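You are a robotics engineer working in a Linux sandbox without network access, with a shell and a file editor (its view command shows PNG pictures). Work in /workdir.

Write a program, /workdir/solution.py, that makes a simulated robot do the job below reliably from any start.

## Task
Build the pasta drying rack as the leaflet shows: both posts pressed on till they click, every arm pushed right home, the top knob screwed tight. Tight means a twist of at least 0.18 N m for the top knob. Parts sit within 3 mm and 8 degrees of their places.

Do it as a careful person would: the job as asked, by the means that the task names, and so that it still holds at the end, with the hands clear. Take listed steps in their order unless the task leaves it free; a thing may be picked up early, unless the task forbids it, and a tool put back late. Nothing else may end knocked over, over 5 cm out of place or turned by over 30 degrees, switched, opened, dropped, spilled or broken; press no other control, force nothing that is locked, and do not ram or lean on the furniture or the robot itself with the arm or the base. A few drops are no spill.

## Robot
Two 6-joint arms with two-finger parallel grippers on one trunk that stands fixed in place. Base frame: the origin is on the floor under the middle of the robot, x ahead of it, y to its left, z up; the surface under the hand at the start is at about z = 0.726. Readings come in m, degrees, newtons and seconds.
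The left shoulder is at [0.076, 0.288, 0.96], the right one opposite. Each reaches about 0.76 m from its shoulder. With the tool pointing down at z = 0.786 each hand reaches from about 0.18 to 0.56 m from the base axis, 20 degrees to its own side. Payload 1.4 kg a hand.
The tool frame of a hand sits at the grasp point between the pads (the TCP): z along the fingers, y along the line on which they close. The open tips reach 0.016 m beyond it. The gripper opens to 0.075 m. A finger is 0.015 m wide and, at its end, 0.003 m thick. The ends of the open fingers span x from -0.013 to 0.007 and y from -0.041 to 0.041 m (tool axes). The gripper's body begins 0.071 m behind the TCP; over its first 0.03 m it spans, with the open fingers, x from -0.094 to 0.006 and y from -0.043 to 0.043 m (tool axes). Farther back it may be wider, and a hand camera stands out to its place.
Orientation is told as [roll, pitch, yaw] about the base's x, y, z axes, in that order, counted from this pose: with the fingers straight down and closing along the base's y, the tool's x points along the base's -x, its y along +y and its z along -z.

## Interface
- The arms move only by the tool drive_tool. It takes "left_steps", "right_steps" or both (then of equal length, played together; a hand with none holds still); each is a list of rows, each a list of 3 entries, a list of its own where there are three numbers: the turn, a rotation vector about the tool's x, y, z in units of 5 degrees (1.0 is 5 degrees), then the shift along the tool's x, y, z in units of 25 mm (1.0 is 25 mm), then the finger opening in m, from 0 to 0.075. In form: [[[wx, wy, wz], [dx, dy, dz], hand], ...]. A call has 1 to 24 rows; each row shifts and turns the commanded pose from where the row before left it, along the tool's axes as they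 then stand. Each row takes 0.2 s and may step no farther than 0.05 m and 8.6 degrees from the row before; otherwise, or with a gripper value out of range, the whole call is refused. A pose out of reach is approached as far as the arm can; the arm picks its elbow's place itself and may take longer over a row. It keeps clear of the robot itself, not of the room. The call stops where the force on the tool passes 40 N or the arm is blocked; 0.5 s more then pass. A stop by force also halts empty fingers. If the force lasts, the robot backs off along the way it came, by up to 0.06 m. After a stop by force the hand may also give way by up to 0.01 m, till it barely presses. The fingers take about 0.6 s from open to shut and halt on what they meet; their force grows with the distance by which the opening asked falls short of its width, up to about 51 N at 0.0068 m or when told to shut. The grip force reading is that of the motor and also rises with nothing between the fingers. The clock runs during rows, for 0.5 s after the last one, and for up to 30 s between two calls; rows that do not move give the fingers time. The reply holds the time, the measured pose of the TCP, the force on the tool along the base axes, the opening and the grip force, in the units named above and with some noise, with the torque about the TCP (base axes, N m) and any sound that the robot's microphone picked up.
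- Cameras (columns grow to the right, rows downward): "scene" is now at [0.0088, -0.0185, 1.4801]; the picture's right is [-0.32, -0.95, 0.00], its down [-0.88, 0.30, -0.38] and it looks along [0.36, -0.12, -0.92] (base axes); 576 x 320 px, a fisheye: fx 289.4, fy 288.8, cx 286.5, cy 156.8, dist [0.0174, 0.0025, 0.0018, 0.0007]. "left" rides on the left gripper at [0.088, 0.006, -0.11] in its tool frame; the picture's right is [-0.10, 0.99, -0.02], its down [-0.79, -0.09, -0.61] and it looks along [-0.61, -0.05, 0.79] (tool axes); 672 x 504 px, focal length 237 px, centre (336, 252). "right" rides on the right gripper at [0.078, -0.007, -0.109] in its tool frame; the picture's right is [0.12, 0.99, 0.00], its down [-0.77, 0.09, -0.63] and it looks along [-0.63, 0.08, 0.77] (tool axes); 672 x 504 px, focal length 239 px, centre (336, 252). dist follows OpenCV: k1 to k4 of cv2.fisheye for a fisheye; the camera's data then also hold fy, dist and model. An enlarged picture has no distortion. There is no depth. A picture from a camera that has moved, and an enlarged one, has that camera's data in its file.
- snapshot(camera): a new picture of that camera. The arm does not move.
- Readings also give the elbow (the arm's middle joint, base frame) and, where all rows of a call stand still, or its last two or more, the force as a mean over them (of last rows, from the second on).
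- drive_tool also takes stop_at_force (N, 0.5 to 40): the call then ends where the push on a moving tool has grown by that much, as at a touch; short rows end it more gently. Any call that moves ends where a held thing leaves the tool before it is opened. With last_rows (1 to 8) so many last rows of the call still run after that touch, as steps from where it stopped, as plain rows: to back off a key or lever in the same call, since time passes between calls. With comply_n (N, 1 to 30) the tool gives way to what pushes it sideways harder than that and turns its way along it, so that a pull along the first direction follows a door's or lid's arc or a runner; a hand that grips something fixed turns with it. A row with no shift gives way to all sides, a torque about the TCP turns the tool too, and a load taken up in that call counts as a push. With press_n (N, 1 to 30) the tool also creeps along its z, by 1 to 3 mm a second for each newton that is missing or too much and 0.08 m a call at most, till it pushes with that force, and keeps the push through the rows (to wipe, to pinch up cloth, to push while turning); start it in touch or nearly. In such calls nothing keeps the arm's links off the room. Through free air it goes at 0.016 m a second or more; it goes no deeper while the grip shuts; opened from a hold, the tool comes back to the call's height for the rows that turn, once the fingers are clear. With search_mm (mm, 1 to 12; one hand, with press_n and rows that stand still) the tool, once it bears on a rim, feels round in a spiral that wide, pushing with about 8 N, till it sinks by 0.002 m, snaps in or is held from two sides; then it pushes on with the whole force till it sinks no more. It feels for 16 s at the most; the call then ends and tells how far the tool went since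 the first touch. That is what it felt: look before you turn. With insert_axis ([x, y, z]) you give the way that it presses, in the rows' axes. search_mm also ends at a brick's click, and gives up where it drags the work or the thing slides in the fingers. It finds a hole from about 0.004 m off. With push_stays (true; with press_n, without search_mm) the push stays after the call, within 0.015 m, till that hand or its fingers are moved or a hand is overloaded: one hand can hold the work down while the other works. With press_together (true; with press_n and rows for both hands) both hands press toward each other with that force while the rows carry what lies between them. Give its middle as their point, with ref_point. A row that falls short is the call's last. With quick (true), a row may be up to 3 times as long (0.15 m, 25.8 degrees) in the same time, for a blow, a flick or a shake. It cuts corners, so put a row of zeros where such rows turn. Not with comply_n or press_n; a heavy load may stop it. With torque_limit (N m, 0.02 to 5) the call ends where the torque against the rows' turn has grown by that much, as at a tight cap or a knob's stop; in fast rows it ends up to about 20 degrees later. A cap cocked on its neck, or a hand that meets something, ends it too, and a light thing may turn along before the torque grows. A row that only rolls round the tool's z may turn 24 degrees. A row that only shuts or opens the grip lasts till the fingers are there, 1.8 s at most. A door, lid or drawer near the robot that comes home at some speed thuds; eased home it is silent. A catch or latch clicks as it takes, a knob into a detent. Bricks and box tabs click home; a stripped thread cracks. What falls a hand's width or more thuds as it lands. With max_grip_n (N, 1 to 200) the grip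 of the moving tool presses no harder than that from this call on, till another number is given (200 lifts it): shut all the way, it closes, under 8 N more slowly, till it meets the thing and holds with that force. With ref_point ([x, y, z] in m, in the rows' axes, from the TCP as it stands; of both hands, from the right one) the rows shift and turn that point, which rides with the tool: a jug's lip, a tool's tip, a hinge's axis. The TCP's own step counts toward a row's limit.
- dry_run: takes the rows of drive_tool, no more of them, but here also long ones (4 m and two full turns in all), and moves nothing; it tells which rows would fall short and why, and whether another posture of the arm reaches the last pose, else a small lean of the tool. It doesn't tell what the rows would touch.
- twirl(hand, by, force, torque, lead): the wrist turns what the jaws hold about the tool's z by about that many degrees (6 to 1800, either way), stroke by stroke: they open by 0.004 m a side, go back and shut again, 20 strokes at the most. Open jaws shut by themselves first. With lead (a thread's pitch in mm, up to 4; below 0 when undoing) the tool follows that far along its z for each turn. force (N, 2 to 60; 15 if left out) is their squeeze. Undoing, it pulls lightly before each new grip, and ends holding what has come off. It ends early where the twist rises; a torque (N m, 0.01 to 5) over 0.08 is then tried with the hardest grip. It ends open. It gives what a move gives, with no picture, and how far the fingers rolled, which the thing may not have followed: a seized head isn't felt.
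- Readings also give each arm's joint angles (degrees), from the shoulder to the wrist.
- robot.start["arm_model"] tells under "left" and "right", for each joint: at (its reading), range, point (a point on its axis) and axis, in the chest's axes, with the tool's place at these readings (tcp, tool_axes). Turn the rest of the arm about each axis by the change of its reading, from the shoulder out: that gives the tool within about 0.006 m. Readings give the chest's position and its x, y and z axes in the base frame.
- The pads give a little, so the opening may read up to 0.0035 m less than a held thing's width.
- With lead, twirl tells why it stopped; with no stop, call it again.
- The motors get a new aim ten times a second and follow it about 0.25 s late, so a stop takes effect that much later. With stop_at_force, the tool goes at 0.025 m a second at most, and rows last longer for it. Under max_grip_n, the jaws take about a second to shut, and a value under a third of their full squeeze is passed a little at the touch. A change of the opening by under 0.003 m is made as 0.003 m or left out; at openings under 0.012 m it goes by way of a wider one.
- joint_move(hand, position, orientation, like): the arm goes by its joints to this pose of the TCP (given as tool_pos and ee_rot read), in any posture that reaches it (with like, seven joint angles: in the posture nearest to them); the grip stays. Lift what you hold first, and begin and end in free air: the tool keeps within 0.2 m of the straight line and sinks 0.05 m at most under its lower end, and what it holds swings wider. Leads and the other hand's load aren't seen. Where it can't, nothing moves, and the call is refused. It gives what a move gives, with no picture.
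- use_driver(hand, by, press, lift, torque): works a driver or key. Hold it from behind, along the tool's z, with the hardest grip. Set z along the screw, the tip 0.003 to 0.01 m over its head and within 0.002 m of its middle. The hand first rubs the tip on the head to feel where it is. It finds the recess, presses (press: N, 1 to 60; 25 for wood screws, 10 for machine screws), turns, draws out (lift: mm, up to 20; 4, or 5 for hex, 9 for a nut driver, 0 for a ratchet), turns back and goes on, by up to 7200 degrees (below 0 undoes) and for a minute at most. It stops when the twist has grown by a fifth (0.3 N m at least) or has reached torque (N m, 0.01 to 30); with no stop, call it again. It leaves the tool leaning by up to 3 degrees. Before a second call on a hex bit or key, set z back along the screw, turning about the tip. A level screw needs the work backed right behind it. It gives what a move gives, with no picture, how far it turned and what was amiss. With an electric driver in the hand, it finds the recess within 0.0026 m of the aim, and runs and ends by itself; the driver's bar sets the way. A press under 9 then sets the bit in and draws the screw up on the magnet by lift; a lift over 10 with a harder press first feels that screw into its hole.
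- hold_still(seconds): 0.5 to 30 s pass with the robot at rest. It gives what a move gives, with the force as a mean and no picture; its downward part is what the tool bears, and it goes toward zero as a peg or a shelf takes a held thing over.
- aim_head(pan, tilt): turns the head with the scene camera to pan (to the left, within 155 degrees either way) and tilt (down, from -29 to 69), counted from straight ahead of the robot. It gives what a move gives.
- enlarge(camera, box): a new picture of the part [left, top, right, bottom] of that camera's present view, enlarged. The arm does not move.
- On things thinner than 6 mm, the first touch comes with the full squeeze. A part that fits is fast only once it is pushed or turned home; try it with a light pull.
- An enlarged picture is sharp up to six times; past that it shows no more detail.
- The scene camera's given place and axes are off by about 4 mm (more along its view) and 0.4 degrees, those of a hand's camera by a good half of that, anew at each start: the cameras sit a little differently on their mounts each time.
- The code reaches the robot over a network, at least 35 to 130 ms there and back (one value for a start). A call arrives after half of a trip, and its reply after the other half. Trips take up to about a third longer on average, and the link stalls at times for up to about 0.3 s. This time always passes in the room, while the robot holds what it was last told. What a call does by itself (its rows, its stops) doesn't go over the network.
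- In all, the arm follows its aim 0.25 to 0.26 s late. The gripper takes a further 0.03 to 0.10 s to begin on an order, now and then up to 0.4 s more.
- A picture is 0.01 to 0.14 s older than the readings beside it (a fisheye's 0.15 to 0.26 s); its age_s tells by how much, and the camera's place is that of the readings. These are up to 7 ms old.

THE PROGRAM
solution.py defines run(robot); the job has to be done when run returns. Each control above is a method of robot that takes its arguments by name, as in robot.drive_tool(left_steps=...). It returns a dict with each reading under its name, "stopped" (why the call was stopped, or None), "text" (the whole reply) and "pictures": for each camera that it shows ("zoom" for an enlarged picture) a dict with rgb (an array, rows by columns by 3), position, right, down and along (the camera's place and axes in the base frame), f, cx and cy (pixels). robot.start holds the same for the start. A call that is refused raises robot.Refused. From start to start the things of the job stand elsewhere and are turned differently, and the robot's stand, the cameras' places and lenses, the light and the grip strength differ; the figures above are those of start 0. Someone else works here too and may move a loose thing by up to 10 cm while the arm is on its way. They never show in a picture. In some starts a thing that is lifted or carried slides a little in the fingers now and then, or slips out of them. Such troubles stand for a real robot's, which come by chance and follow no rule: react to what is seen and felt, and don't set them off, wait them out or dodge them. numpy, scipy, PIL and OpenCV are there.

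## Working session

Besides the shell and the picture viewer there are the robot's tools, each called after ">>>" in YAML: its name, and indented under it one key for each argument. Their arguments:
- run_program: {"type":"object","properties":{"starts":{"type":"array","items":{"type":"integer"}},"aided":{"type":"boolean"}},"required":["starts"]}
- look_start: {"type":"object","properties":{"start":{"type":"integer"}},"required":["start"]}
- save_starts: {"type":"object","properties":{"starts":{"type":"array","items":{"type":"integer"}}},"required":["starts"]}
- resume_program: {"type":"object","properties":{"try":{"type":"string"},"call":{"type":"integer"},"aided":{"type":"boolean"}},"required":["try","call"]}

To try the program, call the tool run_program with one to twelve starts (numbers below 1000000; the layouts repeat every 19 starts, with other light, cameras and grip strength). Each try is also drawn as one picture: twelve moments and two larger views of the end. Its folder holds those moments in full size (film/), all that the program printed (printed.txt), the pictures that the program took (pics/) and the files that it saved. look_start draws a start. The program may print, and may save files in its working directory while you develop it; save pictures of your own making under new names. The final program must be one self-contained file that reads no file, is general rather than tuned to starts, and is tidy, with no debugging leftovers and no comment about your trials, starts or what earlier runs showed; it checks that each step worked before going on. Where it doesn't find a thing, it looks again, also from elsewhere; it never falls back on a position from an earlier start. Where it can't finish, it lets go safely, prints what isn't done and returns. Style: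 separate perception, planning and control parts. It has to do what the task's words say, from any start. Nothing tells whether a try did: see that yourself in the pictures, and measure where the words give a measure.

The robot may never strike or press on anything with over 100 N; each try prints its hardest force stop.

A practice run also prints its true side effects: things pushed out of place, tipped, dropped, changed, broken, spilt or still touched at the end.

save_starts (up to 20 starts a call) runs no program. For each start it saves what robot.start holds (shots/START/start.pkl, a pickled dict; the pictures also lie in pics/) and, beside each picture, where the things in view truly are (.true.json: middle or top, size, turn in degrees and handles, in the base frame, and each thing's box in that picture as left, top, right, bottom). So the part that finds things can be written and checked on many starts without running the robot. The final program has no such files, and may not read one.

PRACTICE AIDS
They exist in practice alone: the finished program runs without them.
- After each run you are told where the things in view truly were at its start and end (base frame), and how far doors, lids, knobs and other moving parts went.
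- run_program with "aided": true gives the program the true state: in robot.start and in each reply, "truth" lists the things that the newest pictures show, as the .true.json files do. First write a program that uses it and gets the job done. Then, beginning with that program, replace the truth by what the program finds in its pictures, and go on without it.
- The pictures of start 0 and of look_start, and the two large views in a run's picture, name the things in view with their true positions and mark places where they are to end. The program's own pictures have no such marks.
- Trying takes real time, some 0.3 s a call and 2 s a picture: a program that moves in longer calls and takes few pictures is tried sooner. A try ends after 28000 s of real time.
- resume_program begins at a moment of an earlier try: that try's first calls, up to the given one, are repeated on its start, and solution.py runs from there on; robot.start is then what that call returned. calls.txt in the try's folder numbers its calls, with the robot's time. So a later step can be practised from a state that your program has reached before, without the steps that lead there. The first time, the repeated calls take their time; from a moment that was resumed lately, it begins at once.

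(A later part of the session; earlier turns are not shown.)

```bash
cd /workdir && cat src/h_control.py
```

```text
# ======================================================================================
# Control: driving the soft arms
# ======================================================================================


class Link:
    """Passes calls to the robot, and each reply's readings on to the world."""

    def __init__(self, robot, world):
        self.robot, self.world = robot, world
        self.start = self.reply = robot.start

    def call(self, name, **arguments):
        try:
            reply = getattr(self.robot, name)(**arguments)
        except self.robot.Refused as refusal:
            raise Trouble(f"the robot refused {name}: {refusal}") from None
        if "left_tool_pos" in reply:
            self.reply = reply
            for hand in self.world.hands:
                hand.update(reply)
        for hand in self.world.hands:
            if hand.mate and any(sound in str(reply.get("heard")) for sound in ("snap", "click")):
                hand.held.clicked = True
        return reply


class Controller:
    """Moves the arms. It keeps track of each commanded pose, from which the rows of a call go on."""

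    FRICTION = np.array([0.43, 0.38, 0.5, 0.62, 0.66, 0.6]) * DEG
    SCATTER = np.array([0.2, 0.17, 0.2, 0.13, 0.08, 0.08]) * DEG
    STRETCHED = np.array([0, 0.6, 0.6, 0.2, 0, 0]) * DEG
    STIFFNESS = np.array([80.0, 80.0, 80.0, 10.0, 10.0, 10.0])
    FLEX, MOST_WINDUP = 0.06, 27 * DEG

    def __init__(self, link, world, planner):
        self.link, self.world, self.planner = link, world, planner

    @staticmethod
    def strides(hand, path):
        """The steps between rows of joints, where 1 is the longest that a row may take."""
        poses = hand.kinematics.forward(path)
        steps = inv(poses[:-1]) @ poses[1:]
        return np.maximum(norm(steps[:, :3, 3]) / 0.045, norm(rot_log(steps)) / (7.5 * DEG)) + 1e-9

    def play(self, paths):
        """Commands each hand through its rows of joints, all together."""
        count = max(map(len, paths.values()))
        paths = {hand: np.array([self.commanded(hand), *path] + [path[-1]] * (count - len(path))) for hand, path in paths.items()}
        pieces = np.ceil(np.max([self.strides(*item) for item in paths.items()], 0) / 1.03).astype(int)
        poses = {hand: hand.kinematics.forward(np.vstack([np.linspace(a, b, n + 1)[1:] for a, b, n in zip(path, path[1:], pieces)]))
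                 for hand, path in paths.items()}
        for first in range(0, pieces.sum(), 24):
            self._drive({hand: [hand.aim, *poses[hand][first:first + 24]] for hand in poses})

    def _drive(self, poses):
        """One call that steps each hand through its poses. After a row out of reach, the command stays at the row before."""
        steps = {}
        for hand, chain in poses.items():
            gaps = [gap(inv(A) @ B).round(9) / units(25, 5) for A, B in zip(chain, chain[1:])]
            steps[hand.name + "_steps"] = [[step[3:].tolist(), step[:3].tolist(), float(hand.opening)] for step in gaps]
        reply = self.link.call("drive_tool", **steps)
        balked = {hand: int(re.search(r"\d+", text)[0]) for hand in poses for key, text in reply.items()
                  if key.startswith(hand.name + " hand out of reach")}
        for hand, chain in poses.items():
            hand.aim, hand.flex = (hand.reading, np.zeros(6)) if reply["stopped"] else (chain[balked.get(hand, 0) - 1], hand.flex)
        if reply["stopped"] or any(norm(difference(poses[hand][-1], hand.reading) / units(12, 6)) > 1 for hand in balked):
            raise Trouble(reply["stopped"] or "a pose was out of reach")
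        for hand in balked:
            self.jump(hand, hand.joints)

    def jump(self, hand, joints):
        """Lets the robot find its own way to these joints, which sets the commanded pose anew."""
        T = hand.kinematics.forward(joints)
        angles = Rotation.from_matrix(T[:3, :3] @ np.diag([-1.0, 1.0, -1.0])).as_euler("xyz", degrees=True)
        self.link.call("joint_move", hand=hand.name, position=T[:3, 3].tolist(), orientation=angles.tolist(),
                       like=np.insert(joints / DEG, 2, 0).tolist())
        hand.aim = T

    def lead(self, hand, joints, ways, spring=0):
        """How far the command has to run ahead of joints that move these ways (-1 to 1), against friction and sag.

        spring is how far each joint's spring is to be wound up besides, to push on something.
        """
        own = hand.kinematics.weight(joints) / self.STIFFNESS
        load = -9.81 * (Kit.MASS[hand.held.kind] if hand.held else 0) * hand.kinematics.jacobian(joints)[2] / self.STIFFNESS - spring
        return (self.FRICTION + 0.15 * np.abs(own + load)) * ways - 0.025 * own - load

    def rows(self, hand, waypoints, pace):
        """Rows along joint waypoints that start and end gently; pace 1 is the longest step allowed."""
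        dense = np.vstack([leg(a, b, 0.5 * DEG) for a, b in zip(waypoints, waypoints[1:])])
        way, speed = np.r_[0, np.cumsum(self.strides(hand, dense))], [1.0]
        while sum(speed) * pace < way[-1]:
            count = len(speed) + 1
            speed = [min(1.0, (i + 1) / 3, (count - i) / 3) for i in range(count)]
        marks = np.cumsum(speed) / sum(speed) * way[-1]
        return np.array([np.interp(marks, way, column) for column in dense.T]).T

    def commanded(self, hand):
        return hand.kinematics.inverse(hand.aim)

    def travel(self, hand, goal):
        """Takes an arm to these joints by a free route."""
        route = self.planner.route(hand, goal)
        rows = self.rows(hand, [self.commanded(hand)] + route[1:], 0.7 if hand.held else 1.0)
        self.play({hand: rows})
        self.jump(hand, goal + self.lead(hand, goal, np.clip((goal - hand.joints) / (0.4 * DEG), -0.8, 0.8)))

    @staticmethod
    def line(hand, T, count):
        """So many rows of joints that take the tool to this pose, with what it holds going straight."""
        ends = hand.tool.world @ hand.point, T @ hand.point
        return hand.solve(np.array([blend(*ends, t) for t in np.linspace(0, 1, count)]) @ inv(hand.point))

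    def glide(self, goals, pace=0.25):
        """Moves each hand's tool in a straight line to its goal."""
        paths = {}
        for hand, T in goals.items():
            line = self.line(hand, T, 16)
            margins = hand.kinematics.margin(line)
            if margins.min() < min(margins[0], 0) - 1.5 * DEG:
                raise Trouble(f"the {hand.name} hand can't reach along its line")
            rows = self.rows(hand, line, pace)
            ways = np.clip(np.diff(np.r_[line[:1], rows], axis=0) / (0.1 * DEG), -1, 1)
            led = [q + self.lead(hand, q, way) for q, way in zip(rows, ways)]
            paths[hand] = [*led, led[-1], rows[-1]]
        self.play(paths)

    def correction(self, hand, T, leeway):
        """How far a tool is from its goal in leeways, now and after a tap, and the steps of the fewest joints for that tap.

        leeway tells what it may be off along and round the axes of the held part, or else of the tool.
        """
        now, goal = hand.tool.world @ hand.point, T @ hand.point
        weigh = np.kron(np.eye(2), goal[:3, :3].T) / leeway[:, None]
        slopes, miss = weigh @ hand.kinematics.jacobian(hand.joints, now[:3, 3]), weigh @ difference(goal, now)
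        scatter = self.SCATTER + self.STRETCHED * min(1, np.exp((48 * DEG - hand.joints[2]) / (12 * DEG)))
        options = []
        for used in list(itertools.product((0, 1), repeat=6))[1:]:
            step = np.linalg.lstsq(np.r_[slopes * used, np.eye(6) / (10 * DEG)], np.r_[miss, np.zeros(6)], rcond=None)[0]
            left, noise = norm(miss - slopes @ step), norm(norm(slopes.T) * scatter * used)
            options.append((np.hypot(3 * left, noise), np.hypot(left, noise), step * used))
        return norm(miss), *min(options, key=lambda option: option[0])[1:]

    def tap(self, steps, learn=True):
        """Knocks joints over their friction by these steps, and learns how hard a knock that takes."""
        before, paths = {hand: hand.joints for hand in steps}, {}
        for hand, step in steps.items():
            q, ways = hand.joints, np.sign(step) * np.where(step > 0, *hand.stiction)
            knock = q + self.lead(hand, q, ways) + step + np.clip(0.2 * step, -0.2 * DEG, 0.2 * DEG)
            paths[hand] = [knock, knock, q + step + self.lead(hand, q, 0)]
        self.play(paths)
        for hand, step in steps.items():
            log('tap', hand.name[0], (step / DEG).round(2), ((hand.joints - before[hand]) / DEG).round(2))
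            if learn:
                went = (hand.joints - before[hand]) * np.sign(step)
                lack = np.where(went < 0.04 * DEG, np.maximum(np.abs(step), 0.13 * DEG), 0.5 * (np.abs(step) - went))
                change = np.clip(lack / (self.lead(hand, hand.joints, 1) - self.lead(hand, hand.joints, 0)), -0.2, 0.3)
                hand.stiction = np.clip(hand.stiction + change * np.array([step > 0, step < 0]), 0.5, 3)

    def settle(self, goals, leeway=units(1.5, 2), tries=8):
        """Taps the joints until each tool is within the leeway of its goal, or as near as taps will bring it."""
        for k in range(tries):
            fixes = {hand: self.correction(hand, T, leeway) for hand, T in goals.items()}
            steps = {hand: step for hand, (miss, after, step) in fixes.items() if miss > max(1, after * (0.5 + k / tries))}
            if not steps:
                break
            self.tap(steps)

    def press(self, goals, loads):
        """Leans each tool toward its goal, where it would put this force and torque on the held part's end.

        Each joint is a spring, so each is commanded beyond its place by its own share of the load.
        Returns False, without moving, where the joints can't be wound up so far.
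        """
        paths, springs = {}, {}
        count = 2 + int(max(norm(difference(T, hand.tool.world)[3:]) for hand, T in goals.items()) / (3 * DEG))
        for hand, T in goals.items():
            line, paths[hand] = self.line(hand, T, count), []
            for before, joints in zip(line, line[1:]):
                point = (hand.pose_at(joints) @ hand.point)[:3, 3]
                spring = springs[hand] = hand.kinematics.jacobian(joints, point).T @ loads[hand] / self.STIFFNESS
                windup = self.lead(hand, joints, np.clip((joints - before) / (0.25 * DEG), -0.8, 0.8), spring)
                paths[hand].append(joints + windup + self.FLEX * spring - hand.flex)
                if not np.abs(windup).max() < self.MOST_WINDUP or hand.kinematics.margin(paths[hand][-1]) < -1.5 * DEG:
                    return False
        for hand, path in paths.items():
            hand.flex = self.FLEX * springs[hand]
            paths[hand] = [(self.commanded(hand) + path[0]) / 2, *path, path[-1], path[-1]]
        self.play(paths)
        return True

    def relax(self, *hands):
        """Ends any push of these hands, all at once."""
        self.press({hand: hand.tool.world for hand in hands}, dict.fromkeys(hands, np.zeros(6)))

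    def grip(self, openings):
        for hand, opening in openings.items():
            hand.opening = opening
        self.play({hand: [self.commanded(hand)] * 3 for hand in openings})
```

```bash
cd /workdir && cat src/i_skills.py
```

```text
# ======================================================================================
# Control: handling single parts
# ======================================================================================


class Skills:
    """Steps that move and look in turn. Each raises Trouble if it didn't work."""

    HOME, STROKE, TWIST, IDLE_TWIST = 2.2 * MM, 90 * DEG, 0.26, 0.1

    def __init__(self, world, eyes, planner, control):
        self.world, self.eyes, self.planner, self.control = world, eyes, planner, control
        self.latest = []

    def move(self, hand, T):
        hand.tool.local = np.eye(4)
        self.control.travel(hand, hand.solve(T))

    def resting(self, hand):
        return norm(difference(hand.tool.world, self.planner.rest_pose(hand))[:3]) < 0.03

    def rest(self, *hands):
        for hand in hands:
            if not self.resting(hand):
                self.move(hand, self.planner.rest_pose(hand))

    def take(self, *holds):
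        """Closes the fingers on loose parts, or on parts of the rack."""
        busy, self.latest = [hold.hand for hold in holds], list(holds)
        self.rest(*(hand for hand in self.world.hands if hand not in busy and not hand.held))
        for hold in holds:
            log("hold", hold.part.kind, hold.hand.name, "%.1f" % hold.cost, mm(hold.grasp)[2], "tilt %.0f" % (np.arctan2(-hold.grasp[2, 0], hold.grasp[2, 2]) / DEG % 360), "%.0f" % (hold.opening / MM), hold.part.middle)
            hold.part.world, hold.hand.opening = hold.origin, hold.opening
            self.move(hold.hand, hover(hold.part, hold.origin @ hold.grasp))
        if holds[0].part.parent:
            self.check(busy)
        goals = {}
        for hold in holds:
            part = hold.part
            if part.parent is None and not self.eyes.locate(hold.hand, part):
                raise Trouble(f"the {part.kind} isn't where it was")
            goals[hold.hand] = part.world @ (np.eye(4) if part.kind == "hub" else respun(part.world, hold.origin)) @ hold.grasp
        self.control.glide(goals)
        self.control.settle(goals, units((1.5, 1, 1.5), 2))
        self.control.grip({hand: 0 for hand in goals})
        log("take", part.kind, *[(mm(inv(T) @ hand.tool.world), hand.width) for hand, T in goals.items()])
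        missed = [hold for hold in holds if not self.grips(hold.hand, hold.part)]
        if missed:
            self.latest = missed
            raise Trouble(f"the fingers missed the {part.kind}")

    def grips(self, hand, part):
        """Whether the fingers stand as they do on this part. The pads give more on a wide, round one."""
        width = CARRYING[part.kind].width * self.world.kit.mm
        return 0.85 * width - 2 * MM < hand.width < width + 2 * MM

    def let_go(self, *hands):
        self.control.grip({hand: min(Hand.OPEN, hand.width + 16 * MM) for hand in hands})
        for hand in hands:
            hand.held = hand.mate = None
        self.control.glide({hand: self.planner.retreat(hand) for hand in hands})

    def pick(self, *holds):
        if holds:
            self.take(*holds)
            for hold in holds:
                hold.hand.carry(hold.part)
            self.control.glide({hold.hand: shift(HOVER * Z) @ hold.hand.tool.world for hold in holds})
        for hold in holds:
            self.inspect(hold.hand)

    def inspect(self, hand, anew=False):
        if not self.grips(hand, hand.held) or not self.eyes.in_hand(hand, anew):
            raise Trouble(f"the {hand.held.kind} has slipped")

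    def put_down(self, hand, goal):
        part = hand.held
        tool_at = lambda height: shift(height * Z) @ goal @ inv(part.local)
        unload = {hand: np.r_[-9.81 * Kit.MASS[part.kind] * Z, 0 * Z]}
        self.move(hand, tool_at(HOVER))
        if hand.width < 4 * MM:
            raise Trouble(f"the {part.kind} has slipped")
        self.eyes.in_hand(hand)
        self.control.glide({hand: tool_at(5 * MM)})
        self.control.settle({hand: tool_at(3 * MM)}, tries=3)
        self.control.press({hand: tool_at(-3 * MM)}, unload)
        self.control.press({hand: hand.tool.world}, unload)
        part.attach(None)
        part.world = goal
        self.let_go(hand)

    def relay(self, hold):
        """Lays a loose part elsewhere."""
        self.pick(hold)
        self.put_down(hold.hand, hold.goal)
        if not self.eyes.locate(hold.hand, hold.part, 3):
            raise Trouble(f"the {hold.part.kind} isn't where it was put")

    def check(self, hands, across=2):
        if not self.eyes.rack(hands, across):
            raise Trouble("the rack isn't as it was")

    def look(self, mate, across=2, steady=False):
        if not self.grips(mate.hand, mate.part):
            raise Trouble(f"the {mate.part.kind} has slipped")
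        if not self.eyes.mating(mate, across, steady):
            mate.hand.tool.local = np.eye(4)
            self.inspect(mate.hand, True)
            if not self.eyes.mating(mate, 6):
                raise Trouble(f"the {mate.part.kind} and its seat aren't both seen")

    def align(self, mate):
        """Brings a held part onto the axis of its seat, just short of touching."""
        self.control.glide({mate.hand: mate.tool_at(mate.entry + 6 * MM)})
        for gap_mm in (3, 2, 2, 2):
            self.control.settle({mate.hand: mate.tool_at(mate.entry + gap_mm * MM)}, units((0.6, 0.6, 1.2), 2))
            self.look(mate)
            if norm(mate.offset[:2]) < 0.8 * MM and norm(mate.offset[3:]) < 2.5 * DEG:
                break

    def lean(self, mates, force, ahead, spin=0, twist=0):
        goals = {mate.hand: mate.tool_at(max(mate.height - ahead, min(mate.height, -3 * MM)), spin) for mate in mates}
        done = self.control.press(goals, {mate.hand: -np.kron((force, twist), mate.home[:3, 2]) for mate in mates})
        log("lean", force, done, *[(mate.offset / units(1, 1)).round(1) for mate in mates], *[mate.hand.force for mate in mates])
        return done

    def present(self, hand, under, errand):
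        """Brings the held part before a seat on the part under it. Returns the two as a mate."""
        goal = self.planner.best_goal(hand, errand)
        if goal is None:
            raise Trouble(f"the {hand.held.kind} can't be brought to its seat as it is held")
        mate = Mate(hand, under, errand.seats[[T is goal for T in errand.goals].index(True)])
        self.move(hand, mate.tool_at(mate.entry + STAND_OFF))
        self.inspect(hand)
        return mate

    def feel_in(self, mate, depth, force, wiggle):
        """Lets an aligned part touch its seat, and works it in by so much with a light push and a twist to and fro."""
        for _ in range(3):
            if mate.depth < 2 * MM:
                step = self.control.correction(mate.hand, mate.tool_at(mate.height - 2.5 * MM), units((0.6, 0.6, 0.8), 2))[-1]
                self.control.tap({mate.hand: step}, False)
                log("creep", (mate.offset / units(1, 1)).round(1))
        for _ in range(2):
            for share, spin in ((0, 0), (0.5, wiggle), (1, -wiggle)):
                if mate.depth < max(depth + 1.5 * MM, 4.5 * MM):
                    self.lean([mate], share * force, 3 * MM, spin)
            self.lean([mate], 0, 0, mate.offset[5])
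            self.look(mate, 3, True)
            if mate.depth > depth:
                return True
        return False

    def stuck(self, mate):
        """Draws a held part just clear of its seat. Tells whether it stays in all the same."""
        if mate.depth < -3 * MM:
            return False
        self.control.glide({mate.hand: mate.drawn_back(6 * MM)})
        if not self.eyes.mating(mate, 6) or mate.depth < 1.9 * MM:
            return False
        self.control.relax(mate.hand)
        return True

    def enter(self, mate):
        """Starts a part into its seat. After a miss it draws back for a fresh look and twists farther; then it aims aside."""
        hand, hand.mate = mate.hand, mate
        depth_mm, force, *wiggles = {"arm": (2.8, 1.5, 0, 0), "knob": (1.9, 3, 25, 25)}.get(mate.part.kind, (5, 4, 2, 26))
        for misses, aside_mm in enumerate((0, 0, 1.3, -1.3, 2.4, -2.4)):
            self.look(mate)
            mate.aside = aside_mm * MM * mate.blind_way
            self.align(mate)
            if self.feel_in(mate, depth_mm * MM, force, wiggles[misses % 2] * DEG) or self.stuck(mate):
                mate.aside, mate.borne = np.zeros(3), mate.part.kind != "arm"
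                return
            self.control.glide({hand: mate.drawn_back(STAND_OFF)})
            self.inspect(hand)
        raise Trouble(f"the {mate.part.kind} doesn't go in")

    def push(self, mate, most):
        """Pushes a part along its axis, harder whenever it hardly moves, till it clicks. Returns the force that it came to."""
        force, borne = 2, 0
        with contextlib.suppress(Trouble):
            for _ in range(40):
                before = mate.height
                if force > most or mate.part.clicked or before < -12 * MM or not self.lean([mate], force, 4 * MM if force < 8 else 2 * MM):
                    break
                force, borne = force + 4 * (before - mate.height < 1.5 * MM), force
            for share in (0.5, 0):
                self.lean([mate], share * borne, 0)
        return borne

    def work_in(self, mates, hard=False, rounds=10):
        """Pushes two opposite arms toward each other and twists them to and fro. Tells whether they stopped under a firm push.

        Where the hands seem to go on beyond home, the fingers are sliding along the arms.
        """
        force, rise, most, slide = (16, 3, 22, 5 * MM) if hard else (12, 1, 16, 1 * MM)
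        left, stalled = [np.inf, np.inf], False
        for mate in mates:
            mate.borne = True
        try:
            for share in (0.3, 0.65):
                self.lean(mates, share * force, 2 * MM)
            while not stalled and len(left) < 2 + rounds and force > 5 and np.ptp([mate.height for mate in mates]) < 15 * MM:
                if all(self.lean(mates, force, 2 * MM, spin * DEG) for spin in (10, -10)):
                    left.append(sum(mate.height for mate in mates))
                    force, stalled = min(force + rise, most), left[-3] - left[-1] < 2 * MM or left[-2] < -slide
                else:
                    force = most = force - 2
            for share in (0.8, 0.4, 0):
                self.lean(mates, share * force, 0)
        except Trouble:
            self.control.relax(*(mate.hand for mate in mates))
        return stalled and force >= 10

    def deepen_holds(self, mates):
        """Where only the finger tips hold one of two started arms, pushes them in till their holes bear them, and grips it deeper."""
        shallow = [mate for mate in mates if mate.overreach < 4.5 * MM]
        if shallow:
            self.work_in(mates, rounds=1)
        for mate in shallow:
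            self.look(mate, 4)
            if mate.depth > 6 * MM:
                hand, stays = mate.hand, mate.part.world
                goal = {hand: shift((9 * MM - mate.overreach) * mate.inward) @ hand.tool.world}
                self.control.grip({hand: hand.width + 10 * MM})
                self.control.glide(goal)
                self.control.settle(goal, tries=3)
                self.control.grip({hand: 0})
                mate.part.world = stays
                self.inspect(hand)
                log("deepened", "%.1f" % (mate.overreach / MM))

    def wind_back(self, mate):
        """Opens the fingers round the knob and swings them back for a new stroke. Returns how far the rack has turned."""
        hand, knob, foot = mate.hand, mate.part, self.world.foot
        facing = lambda: inv(mate.under.world) @ frame(mate.home[:3, 2], mate.home[:3, 3] - hand.kinematics.base, mate.home[:3, 3])
        height, before = mate.height, foot.world
        self.control.grip({hand: hand.width + 14 * MM})
        mate.seat, knob.local = facing(), inv(self.planner.screwing_grasp())
        self.control.glide({hand: mate.tool_at(height, self.STROKE / 2)}, 0.6)
        knob.parent, knob.seat, knob.local = mate.under, mate.seat, mate.seat @ shift(height * Z)
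        self.check([hand], 3)
        mate.seat = facing()
        return difference(foot.world, before)[5]

    def regrip(self, mate, spin):
        hand, knob = mate.hand, mate.part
        knob.world = mate.home @ shift(mate.height * Z) @ turn(2, spin)
        goal = {hand: knob.world @ self.planner.screwing_grasp()}
        if spin != self.STROKE / 2:
            self.control.glide(goal)
        self.control.settle(goal, units((1.5, 1, 1.5), 2), 3)
        self.control.grip({hand: 0})
        knob.attach(hand.tool)
        if not self.grips(hand, knob):
            raise Trouble("the fingers missed the knob")

    def stroke(self, mate, spot):
        """Turns the knob by one stroke, drawing the rack back toward its spot if it has crept. Returns the twist that it took."""
        crept = (self.world.foot.middle - spot) * (1, 1, 0)
        mate.aside = -crept * 8 * MM / max(norm(crept), 16 * MM)
        self.lean([mate], 6, 0.5 * MM, -self.STROKE / 2)
        twist = mate.hand.torque[2]
        self.lean([mate], 0, 0, mate.offset[5])
        mate.aside = np.zeros(3)
        return twist

    def screw(self, mate):
        """Runs the knob down until it sinks no more or the rack turns with it, and then tightens it. Tells whether it is tight."""
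        idle, heights, forces, spot = [], [np.inf] * 5, [16, 16, 18, 18, 20, 20], self.world.foot.middle
        while forces and len(idle) < 45:
            turned = self.wind_back(mate)
            heights.append(mate.height)
            if idle and (abs(turned) > 6 * DEG or heights[-6] - heights[-1] < 0.3 * MM):
                self.regrip(mate, 30 * DEG)
                if self.tighten(mate, forces.pop(0), np.median(idle + [self.IDLE_TWIST] * 3)):
                    return True
            else:
                self.regrip(mate, self.STROKE / 2)
                idle.append(self.stroke(mate, spot))
        return False

    def tighten(self, mate, force, idle):
        """Bears down so that the rack can't turn, and turns the knob on until the twist has grown enough over the idle one.

        The joints' friction shows in that reading too, so it is believed only after a good way.
        """
        twists, tight = [], False
        for share in (0.3, 0.65, 1):
            self.lean([mate], share * force, 0, mate.offset[5])
        for spin in range(26, -40, -4):
            if not tight and self.lean([mate], force, 0, spin * DEG, 0.8 * self.TWIST):
                twists.append(mate.hand.torque[2] - idle)
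                tight = len(twists) >= 7 and np.mean(twists[-3:]) >= self.TWIST
        log("tighten", force, idle, np.round(twists, 2))
        for share in (1, 0.65, 0.3, 0):
            self.lean([mate], share * force, 0, mate.offset[5])
        return tight

    def release(self, *mates):
        for mate in mates:
            part, height = mate.part, np.clip(mate.height, 0, mate.entry)
            part.parent, part.seat, part.local = mate.under, mate.seat, mate.seat @ shift(height * Z)
        self.let_go(*(mate.hand for mate in mates))

    def gauge(self, *mates):
        """Lets go of parts in their seats, measures how deep they sit, and takes the hands away."""
        hands = [mate.hand for mate in mates]
        self.release(*mates)
        self.check(hands, 4)
        self.rest(*hands)
        if not all(mate.part.gauged and mate.part.offset[2] < self.HOME for mate in mates):
            self.check([])

    def seize(self, *holds):
        """Takes hold of parts that are in their seats. Returns them as mates."""
        self.take(*holds)
        for hold in holds:
            part, under = hold.part, hold.part.parent
            seat = part.seat @ respun(part.seat, part.local)
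            hold.hand.carry(part)
            hold.hand.mate = Mate(hold.hand, under, seat, True)
        return [hold.hand.mate for hold in holds]

    def regrasp(self, parts):
        """Takes hold of each of these parts in its seat, with one of the hands given for it."""
        holds = [self.planner.choose(part, Errand(hands, [part.world]), PRESSING[part.kind]) for part, hands in parts.items()]
        if None in holds:
            raise Trouble("a part of the rack can't be reached")
        return self.seize(*holds) if holds else []

    def swing(self, hold):
        """Turns and slides the whole rack by one of its parts."""
        hand, part, foot = hold.hand, hold.part, self.world.foot
        mate, = self.seize(hold)
        start, pivot = part.world, foot.world @ shift((part.middle - foot.middle) * Z)
        self.control.glide({hand: hold.goal @ inv(part.local)}, 0.4)
        self.control.settle({hand: hold.goal @ inv(part.local)}, units(3, 2), 3)
        self.control.relax(hand)
        went = difference(part.world @ inv(start) @ pivot, pivot)
        foot.world = shift(*went[:2], 0) @ foot.world @ turn(2, went[5])
        part.world = mate.home
        self.release(mate)
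        self.check([hand], 5)
        self.rest(hand)

    def free(self, hand, keep):
        """Draws a hand back after a trouble. A part in its seat is left there, and any other is laid down unless it is to be kept."""
        part, mate = hand.held, hand.mate
        if mate and (mate.borne or hand.width < 4 * MM or self.stuck(mate)):
            self.release(mate)
        elif part is None or hand.width < 4 * MM:
            self.world.forget(part)
            self.let_go(hand)
        else:
            if mate:
                self.control.glide({hand: mate.drawn_back(STAND_OFF)}, 0.1)
                hand.mate = None
            if not keep:
                self.put_down(hand, self.planner.way_back(hand))
```

```bash
cd /workdir && cat src/j_job.py
```

```text
# ======================================================================================
# The job
# ======================================================================================


class Job:
    """The leaflet's steps. Each does only what is still undone, so after any trouble the build is simply begun again."""

    def __init__(self, robot):
        self.world = World(robot.start)
        self.link = Link(robot, self.world)
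        self.planner = Planner(self.world)
        self.eyes = Eyes(self.link, self.world)
        self.control = Controller(self.link, self.world, self.planner)
        self.skills = Skills(self.world, self.eyes, self.planner, self.control)
        self.site = None

    def prepare(self):
        """Finds the work, and the errors of the arms and the cameras."""
        world = self.world
        for hand in world.hands:
            self.control.jump(hand, hand.solve(self.planner.rest_pose(hand, 0)))
        self.eyes.aim(0)
        self.eyes.find_board(self.eyes.tiles())
        for hand in world.hands:
            self.control.jump(hand, hand.solve(self.planner.rest_pose(hand)))
        for pan in (0, 15, -15):
            self.eyes.aim(pan)
            tiles = self.eyes.first_survey()
            if tiles:
                break
        else:
            raise Trouble("the board and the foot aren't seen")
        sights = {hand: [] for hand in world.hands}
        for hand in world.hands:
            for joints in self.planner.lookouts(hand, 6):
                self.control.travel(hand, joints)
                view = self.eyes.sight(hand, 30)
                sights[hand] += [view] * (view is not None)
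                hand.rezero()
            self.skills.rest(hand)
        result = self.eyes.calibrate(tiles, sights)
        log("calibrated", [len(v) for v in sights.values()], "%.1f" % result.cost, "scale %.4f" % (world.kit.mm / MM), *[(h.zero / DEG).round(1) for h in world.hands], self.eyes.missing())
        self.search()
        self.site = self.planner.site()

    def provide(self, kind, errand, spoken_for=()):
        """A hold by which a loose part of this kind can be brought to a goal. If need be, one is first laid elsewhere."""
        world, sides = self.world, [hand.side for hand in errand.hands]
        for detours in range(5):
            parts = [part for part in world.loose(kind) if part not in spoken_for]
            parts.sort(key=lambda part: norm(part.middle - self.site[:3, 3]))
            parts = [part for part in parts if np.sign(place(inv(self.site), part.middle)[1]) in sides] or parts
            hold = self.planner.direct(parts, errand)
            cost = hold.cost if hold else np.inf
            detour = self.planner.detour(parts, errand, cost + 2) if cost > Planner.AWKWARD and detours < 4 else None
            if detour is None:
                break
            self.skills.relay(detour)
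        if hold is None:
            for part in () if any(map(self.uncover, parts)) else parts:
                world.doubt(part)
            raise Trouble(f"no {kind} could be taken where it lay")
        return hold

    def lay_aside(self, part):
        """Lays a loose part away from the rack. Tells whether there was a way."""
        hold = self.planner.choose(part, self.planner.aside(part, part.world, self.world.hands), MOVING[part.kind])
        if hold:
            self.skills.relay(hold)
        return hold is not None

    def uncover(self, part):
        """Gets a loose part out from under the rack's arms. Tells whether there was a way."""
        for _ in range(3):
            hold = self.planner.move_off(part)
            if hold is None:
                break
            self.skills.swing(hold)
            if self.lay_aside(part):
                return True
        return False

    def place_foot(self):
        world = self.world
        if world.foot is None:
            raise Trouble("the foot isn't seen")
        if len(world.rack) == 1 and norm(world.foot.world[:2, 3] - self.site[:2, 3]) > 20 * MM:
            errand = Errand(world.hands, [self.site @ turn(2, yaw * DEG) for yaw in range(30, 360, 60)], HOVER * Z)
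            self.skills.relay(self.provide("foot", errand))

    def clear_site(self):
        """Lays aside the parts that would be out of reach under the rack's arms."""
        world = self.world
        for part in world.loose("knob") + world.loose("short post") + world.loose("hub"):
            if norm((part.middle - world.foot.middle)[:2]) < 0.175:
                self.lay_aside(part)

    def stack(self, kind, under):
        """Sets a post, a hub or the knob on the part under it, and brings it home."""
        world, skills = self.world, self.skills
        if not world.on(under, kind):
            errand = Errand.onto(under, kind, world.kit.seats(kind, under.kind), world.hands)
            hold = self.provide(kind, errand)
            skills.pick(hold)
            mate = skills.present(hold.hand, under, errand)
            skills.enter(mate)
            self.seat(mate, False)
        part, = world.on(under, kind)
        if not part.home:
            self.seat(*skills.regrasp({part: world.hands}), True)
        if not part.home:
            raise Trouble(f"the {kind} doesn't go home")
        return part

    def seat(self, mate, again):
        """A knob has to be tight, and a post has to click, unless it stays right down under a second hard push."""
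        part, skills = mate.part, self.skills
        if part.kind == "knob":
            sure, force = skills.screw(mate), 0
        else:
            force = skills.push(mate, 8 if part.kind == "hub" else 34)
            sure = part.clicked or part.kind == "hub"
        skills.gauge(mate)
        part.home = part.offset[2] < skills.HOME if sure else again and force >= 30 and part.offset[2] < skills.HOME / 2
        save(self, part.kind[:4] + str(len(self.world.rack)))

    def face(self, hub, hole):
        """Turns the rack on its site until this hole faces the left hand."""
        for _ in range(5):
            angle = wrap(heading(self.site[:3, 1]) - heading(hub.world[:3, 0]) - hole * np.pi / 3)
            slide = (self.site - hub.world)[:3, 3] * (1, 1, 0)
            log("face", angle / DEG, slide / MM)
            if abs(angle) < 6 * DEG and norm(slide) < 25 * MM:
                return
            slide *= min(1, 30 * MM / norm(slide))
            goals = [shift(slide) @ hub.world @ turn(2, np.clip(angle, -most * DEG, most * DEG)) for most in (70, 35)]
            hold = self.planner.choose(hub, Errand(self.world.hands, goals, costs=(0, 5)), PRESSING["hub"])
            if hold is None:
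                return
            self.skills.swing(hold)

    def fetch_arms(self, hub, errands):
        """Has each of these hands bring an arm before its hole. They pick them up at once where there is room."""
        holds = {}
        for hand, errand in errands.items():
            if not hand.held:
                holds[hand] = self.provide("arm", errand, [hold.part for hold in holds.values()])
        if len(holds) == 2 and sum(hand.side * hold.part.middle[1] for hand, hold in holds.items()) > 0.22:
            self.skills.pick(*holds.values())
        for hand in holds:
            if not hand.held:
                self.skills.rest(self.world.other(hand))
                self.skills.pick(holds[hand])
        return [self.skills.present(hand, hub, errand) for hand, errand in errands.items()]

    def pair(self, hub, first):
        """Pushes arms into two opposite holes at once, so that each hand bears the push of the other."""
        world, skills = self.world, self.skills
        self.face(hub, first)
        errands, started = {}, {}
        for hand, hole in zip(world.hands, (first, (first + 3) % 6)):
            if world.arm_in(hub, hole):
                started[world.arm_in(hub, hole)] = [hand]
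            else:
                seats = [world.kit.seats("arm", "hub")[hole] @ turn(2, spin * DEG) for spin in (0, -10, 10)]
                errands[hand] = Errand.onto(hub, "arm", seats, [hand])
        mates = self.fetch_arms(hub, errands)
        for mate in mates:
            skills.enter(mate)
        mates += skills.regrasp(started)
        skills.deepen_holds(mates)
        stalled = skills.work_in(mates, hard=not errands)
        skills.gauge(*mates)
        for mate in mates:
            mate.part.home = stalled and mate.part.offset[2] < skills.HOME
        log("pair", stalled, *[(mate.part.offset / units(1, 1)).round(1) for mate in mates])
        save(self, "pair%d" % len(world.rack))

    def fill(self, hub):
        """Gives a hub its six arms."""
        world = self.world
        for _ in range(7):
            arms = [world.arm_in(hub, hole) for hole in range(6)]
            holes = [hole for hole in range(6) if not all(arm and arm.home for arm in arms[hole % 3::3])]
            if not holes:
                return
            if len(world.rack) == 3:
                self.clear_site()
            self.pair(hub, min(holes, key=lambda k: angle_between((hub.world @ world.kit.mouth(k))[:3, 2], self.site[:3, 1])))
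        raise Trouble("an arm doesn't go home")

    def build(self):
        self.place_foot()
        post = self.stack("long post", self.world.foot)
        self.fill(self.stack("hub", post))
        stub = self.stack("short post", post)
        self.fill(self.stack("hub", stub))
        self.stack("knob", stub)

    def search(self):
        """Looks for parts that are missing: with the head turned, and then from the hands."""
        world, eyes = self.world, self.eyes
        if eyes.missing():
            for pan in (30, -30):
                eyes.aim(pan)
                eyes.complete(Survey(world, eyes.tiles()))
            eyes.aim(0)
        for hand in world.hands:
            for joints in self.planner.lookouts(hand, 4) if eyes.missing() and not hand.held else ():
                self.control.travel(hand, joints)
                view = eyes.sight(hand)
                if view:
                    eyes.complete(Survey(world, view[:1]))
            self.skills.rest(hand)

    def withdraw(self, keep=False):
        """Lets go and takes the hands out of the way; one that is stuck tries again after the other. Tells whether that worked.

        With keep, a hand may hold on to a drying arm.
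        """
        busy = [hand for hand in self.world.hands if hand.held or not self.skills.resting(hand)]
        for hand in busy * 3:
            with contextlib.suppress(Trouble, ValueError):
                if hand in busy:
                    self.control.relax(*busy)
                    self.skills.free(hand, keep and hand.held is not None and hand.held.kind == "arm")
                    self.skills.rest(hand)
                    busy.remove(hand)
        return not busy

    def recover(self, keep):
        """Gets the hands clear and finds out how things stand."""
        self.planner.failed += self.skills.latest
        self.skills.latest = []
        self.eyes.find_rack(self.eyes.tiles())
        if not self.withdraw(keep):
            raise Trouble("a hand can't be got clear")
        self.eyes.resurvey()
        self.search()
        log("recovered", self.eyes.missing())

    def undone(self):
        counts = {kind: count - sum(p.kind == kind and p.home for p in self.world.parts) for kind, count in Kit.COUNT.items()}
        return ", ".join(f"{count} x {kind}" for kind, count in counts.items() if count and kind != "foot")

    def work(self):
        """Builds the rack, taking stock after each trouble. Gives up when troubles go on without any headway."""
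        setbacks, before = 0, None
        while setbacks < 7:
            try:
                if self.site is None:
                    self.prepare()
                elif setbacks:
                    self.recover(setbacks == 1)
                self.build()
                return
            except (Trouble, ValueError) as trouble:
                say("Trouble:", trouble if isinstance(trouble, Trouble) else __import__("traceback").format_exc())
                save(self, "trouble%d" % DEV["n"])
                setbacks, before = 1 + setbacks * (self.undone() == before), self.undone()


def run(robot):
    job = Job(robot)
    job.work()
    job.withdraw()
    print(f"Not done, still to be fitted: {job.undone()}." if job.undone() else "The rack is built.")
```

```bash
cd /workdir && cat dev/mk dev/u.py dev/ld.py dev/t.py; cat dev/base.py dev/harness.py | head -150; cat dev/mock.py | head -120
```

```text
#!/bin/sh
cd /workdir; cat src/[a-z]_*.py dev/base.py dev/harness.py dev/steps.py ${1:-dev/t.py} > solution.py; python -m py_compile solution.py
def run(robot):
    Proxy(robot);job=load('051_start212/hub3');CARRYING['arm'].depths=(2,)
    job.fill([p for p in job.world.rack if p.kind=='hub'][0]);say('undone:',job.undone())
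import glob,sys,os
os.environ["OPENBLAS_NUM_THREADS"]="1"
for f in sorted(glob.glob('/workdir/src/[a-z]_*.py'))+['/workdir/dev/base.py','/workdir/dev/harness.py','/workdir/dev/steps.py']: exec(compile(open(f).read(),f,'exec'))
def run(robot):
    job=DEV['job']=Job(Proxy(robot));_p=Job.prepare
    Job.prepare=lambda s:(_p(s),save(s,'cal'))
    job.work();job.withdraw();save(job,'end');say('undone:',job.undone())
import time, pickle, os
np.set_printoptions(precision=3,suppress=True,linewidth=170)
def TP(p,e=(0,0,0)): return read_pose({'a_ee_rot':e,'a_tool_pos':p},'a')
def rpy_of(T): return Rotation.from_matrix(T[:3,:3]@np.diag([-1.,1,-1])).as_euler('xyz',degrees=True)
def proj(c,P):
    P=np.atleast_2d(P)-c['position'];x,y,z=P@c['right'],P@c['down'],P@c['along']
    if c.get('model')=='fisheye':
        r=np.hypot(x,y);th=np.arctan2(r,z);k=c['dist'];td=th*(1+k[0]*th**2+k[1]*th**4+k[2]*th**6+k[3]*th**8)
        return np.c_[c['cx']+c['f']*td*x/r,c['cy']+c['fy']*td*y/r]
    return np.c_[c['cx']+c['f']*x/z,c['cy']+c['f']*y/z]
def campose(c): return pose(Rotation.from_matrix(np.c_[c['right'],c['down'],c['along']]).as_matrix(),c['position'])
def draw(fit,pic,gamma=0.65,up=1):
    im=(255*(pic.rgb[:,:,::-1]/255.)**gamma).astype(np.uint8).copy()
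    if up!=1: im=cv2.resize(im,None,fx=up,fy=up,interpolation=cv2.INTER_CUBIC)
    for t in fit.traces:
        if t.picture is pic:
            tr=t.match(np.hypot(0.5*t.per_mm,2.0))[1] if hasattr(t,'values') else np.ones(len(t))
            for p,w in zip(t.project(),tr):
                cv2.circle(im,tuple(int(round(x*8)) for x in np.clip((p+0.5)*up-0.5,-5000,5000)),7,(0,255,0) if w>0.25 else (0,0,255),-1,cv2.LINE_AA,3)
    return im
def sheet(ims,cols,name='/workdir/view/a.png',sc=1):
    ims=[cv2.resize(a,None,fx=sc,fy=sc,interpolation=cv2.INTER_AREA) for a in ims]
    H=max(a.shape[0] for a in ims);W=max(a.shape[1] for a in ims)
    o=np.zeros((H*((len(ims)+cols-1)//cols),W*cols,3),np.uint8)
    for k,a in enumerate(ims): o[k//cols*H:k//cols*H+a.shape[0],k%cols*W:k%cols*W+a.shape[1]]=a
    cv2.imwrite(name,o)
def truth(s):
    import json
    th={}
    for c in ['scene','left','right']:
        for t in json.load(open(f'/workdir/shots/{s%19}/pics/000_{c}.true.json'))['things']: th[(t['name'],tuple(t['centre']))]=t
    return list(th.values())
def loadpic(path):
    import json
    c={k:(np.array(v) if isinstance(v,list) else v) for k,v in json.load(open(path+'.json')).items()}
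    c['rgb']=cv2.imread(path+'.png')[:,:,::-1].copy();return c
def zoom(run,n):
    "the picture that call n of a run took"
    import glob
    d=glob.glob('/workdir/runs/'+run)[0]
    calls=[int(l.split()[0]) for l in open(d+'/calls.txt') if 'enlarge' in l]
    fs=sorted(glob.glob(d+'/pics/*_zoom.png'),key=lambda f:int(f.split('/')[-1].split('_')[0]))
    return loadpic(fs[calls.index(n)][:-4])

class _P(pickle.Pickler):
    def persistent_id(s,o):
        if isinstance(o,Proxy): return 'robot'
        if isinstance(o,type) and globals().get(o.__name__) is o: return o.__name__
class _U(pickle.Unpickler):
    def persistent_load(s,p): return DEV.get('robot') if p=='robot' else globals()[p]
DEV={'n':0,'img':0};T0=time.time()
STD=('tool_pos','ee_rot','force','ft_torque','width','joint angles','elbow','chest','head pan','time_s','text','pictures','joints allow','truth','times; it has','stops so far','taken')
def log(*a):
    with open('dev.txt','a') as f: print('#%d'%DEV['n'],*a,file=f)
def say(*a): print('#%d'%DEV['n'],*a);log(*a)
class Proxy:
    def __init__(s,r): s._r=r;s.start=r.start;s.Refused=r.Refused;DEV['robot']=s
    def __getattr__(s,name):
        def f(**k):
            DEV['n']+=1;r=getattr(s._r,name)(**k)
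            x={a:b for a,b in r.items() if b is not None and not any(t in a for t in STD)}
            if name=='drive_tool' and DEV.get('job'):
                with open('jl.txt','a') as f:
                    for h in DEV['job'].world.hands:
                        if h.name+'_steps' in k: print(DEV['n'],h.side,int(h.held is not None),*h.kinematics.inverse(h.aim),*h.kinematics.inverse(read_pose(r,h.name)),*r.get(h.name+'_mean force',r[h.name+'_force']),*r[h.name+'_ft_torque'],*np.delete(r[h.name+'_joint angles'],2),*r['chest position'],*np.ravel(r['chest axes']),file=f)
            if x: (say if DEV.get('loud') else log)(name,str(x)[:500])
            return r
        return f
def save(job,tag):
    with open(f'ck_{tag}.pkl','wb') as f: _P(f).dump((DEV['n'],job))
    log('checkpoint',tag,'t=%.0f'%(time.time()-T0),'cpu=%.0f'%time.process_time())
def load(path):
    import glob
    with open(glob.glob('/workdir/runs/'+path.replace('/','*/ck_')+'.pkl')[0],'rb') as f: DEV['n'],job=_U(f).load()
    DEV['job']=job;upgrade(job)
    for h in job.world.hands:
        if not hasattr(h,'stiction'): h.stiction=np.tile([1.6, 1.2, 1.0, 1.15, 1.1, 1.2], (2, 1))
        if DEV.get('mock'): DEV['robot']._r.state(h)
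    return job
def show(fit,tag=''):
    for i,p in enumerate(fit.pictures): cv2.imwrite('f%04d_%03d_%s%d.jpg'%(DEV['n'],DEV['img'],tag,i),draw(fit,p),[1,92])
    if DEV.get('keep',1):
        for p in fit.pictures: p._levels={}
        with open('k%04d_%03d_%s.pkl'%(DEV['n'],DEV['img'],tag),'wb') as f: _P(f).dump((fit,DEV['job'].world))
    DEV['img']+=1
def mm(T): return (gap(T)/units(1,1)).round(1)
# smoke test of dev/t.py on a kinematic stand-in with blank pictures
exec(open('/workdir/dev/ld.py').read())
class Mock:
    class Refused(Exception): pass
    def __init__(s): s.start=pickle.load(open('/workdir/shots/0/start.pkl','rb'));s.t=0;s.st={}
    def state(s,h): return s.st.setdefault(h.name,{'T':h.aim if h.aim is not None else h.reading,'q':h.joints,'w':h.width})
    def reply(s,**x):
        r={'stopped':None,'text':'','time_s':s.t,'chest position':[0,0,.96],'chest axes':np.eye(3)}
        for h in DEV['job'].world.hands:
            z=s.state(h);T=h.kinematics.forward(z['q']);n=h.name
            r.update({n+'_tool_pos':T[:3,3],n+'_ee_rot':rpy_of(T),n+'_force':[0,0,0],n+'_ft_torque':[0,0,0],n+'_width':z['w'],n+'_grip_force':0,n+'_joint angles':np.insert(z['q']/DEG,2,0)})
        return {**r,**x}
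    def follow(s,h):
        z=s.state(h);c=h.kinematics.inverse(z['T']);assert not np.isnan(c).any(),'out of reach'
        lead=DEV['job'].control.lead
        z['q']=np.clip(z['q'],c-lead(h,c,1),c-lead(h,c,-1))
    def drive_tool(s,**k):
        for h in DEV['job'].world.hands:
            z=s.state(h)
            for w,d,g in k.get(h.name+'_steps',[]):
                assert norm(w)*5<8.6 and norm(d)*25<50
                z['T']=z['T']@nudge(np.r_[np.array(d)*.025,np.array(w)*5*DEG]);s.follow(h);z['w']=max(g,DEV.get('width',0.01));s.t+=0.2
        s.t+=0.5;return s.reply()
    def joint_move(s,hand,position,orientation,like=None):
        h=DEV['job'].world.hands[hand=='right'];s.state(h)['T']=TP(position,orientation);s.follow(h);return s.reply()
    def enlarge(s,camera,box):
        T=DEV['job'].world.head.world
        return {'pictures':{'zoom':dict(rgb=np.zeros((504,672,3),np.uint8),f=500.,cx=336,cy=252,position=T[:3,3],right=T[:3,0],down=T[:3,1],along=T[:3,2])}}
    def __getattr__(s,n): return lambda **k:s.reply()
if __name__=='__main__':
    os.makedirs('/tmp/mock',exist_ok=True);os.chdir('/tmp/mock');os.system('rm -f *')
    f='/workdir/'+(sys.argv[1] if len(sys.argv)>1 else 'dev/t.py');exec(compile(open(f).read(),f,'exec'));DEV['mock']=1
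    Eyes.ENOUGH=-1;Eyes._needed=lambda *a:-1;Part.clicked=property(lambda s:True,lambda s,v:None);Skills.grips=lambda *a:True;Fit.run=lambda s,*a,**k:s;Controller.STIFFNESS0=Controller.STIFFNESS
    _p=Controller.press;Controller.press=lambda s,g,l:_p(s,g,{h:0*v for h,v in l.items()})
    _t=Skills.take;Skills.take=lambda s,*h:(DEV.update(width=CARRYING[h[0].part.kind].width*s.world.kit.mm-0.0015),_t(s,*h))
    run(Mock())
```

```bash
cd /workdir && time python dev/mock.py dev/u.py 2>&1 | tail -25 | cut -c1-200
```

```text
#477 undone: 1 x hub, 6 x arm, 1 x short post, 1 x knob
real	0m7.718s
user	0m7.399s
sys	0m0.292s
```

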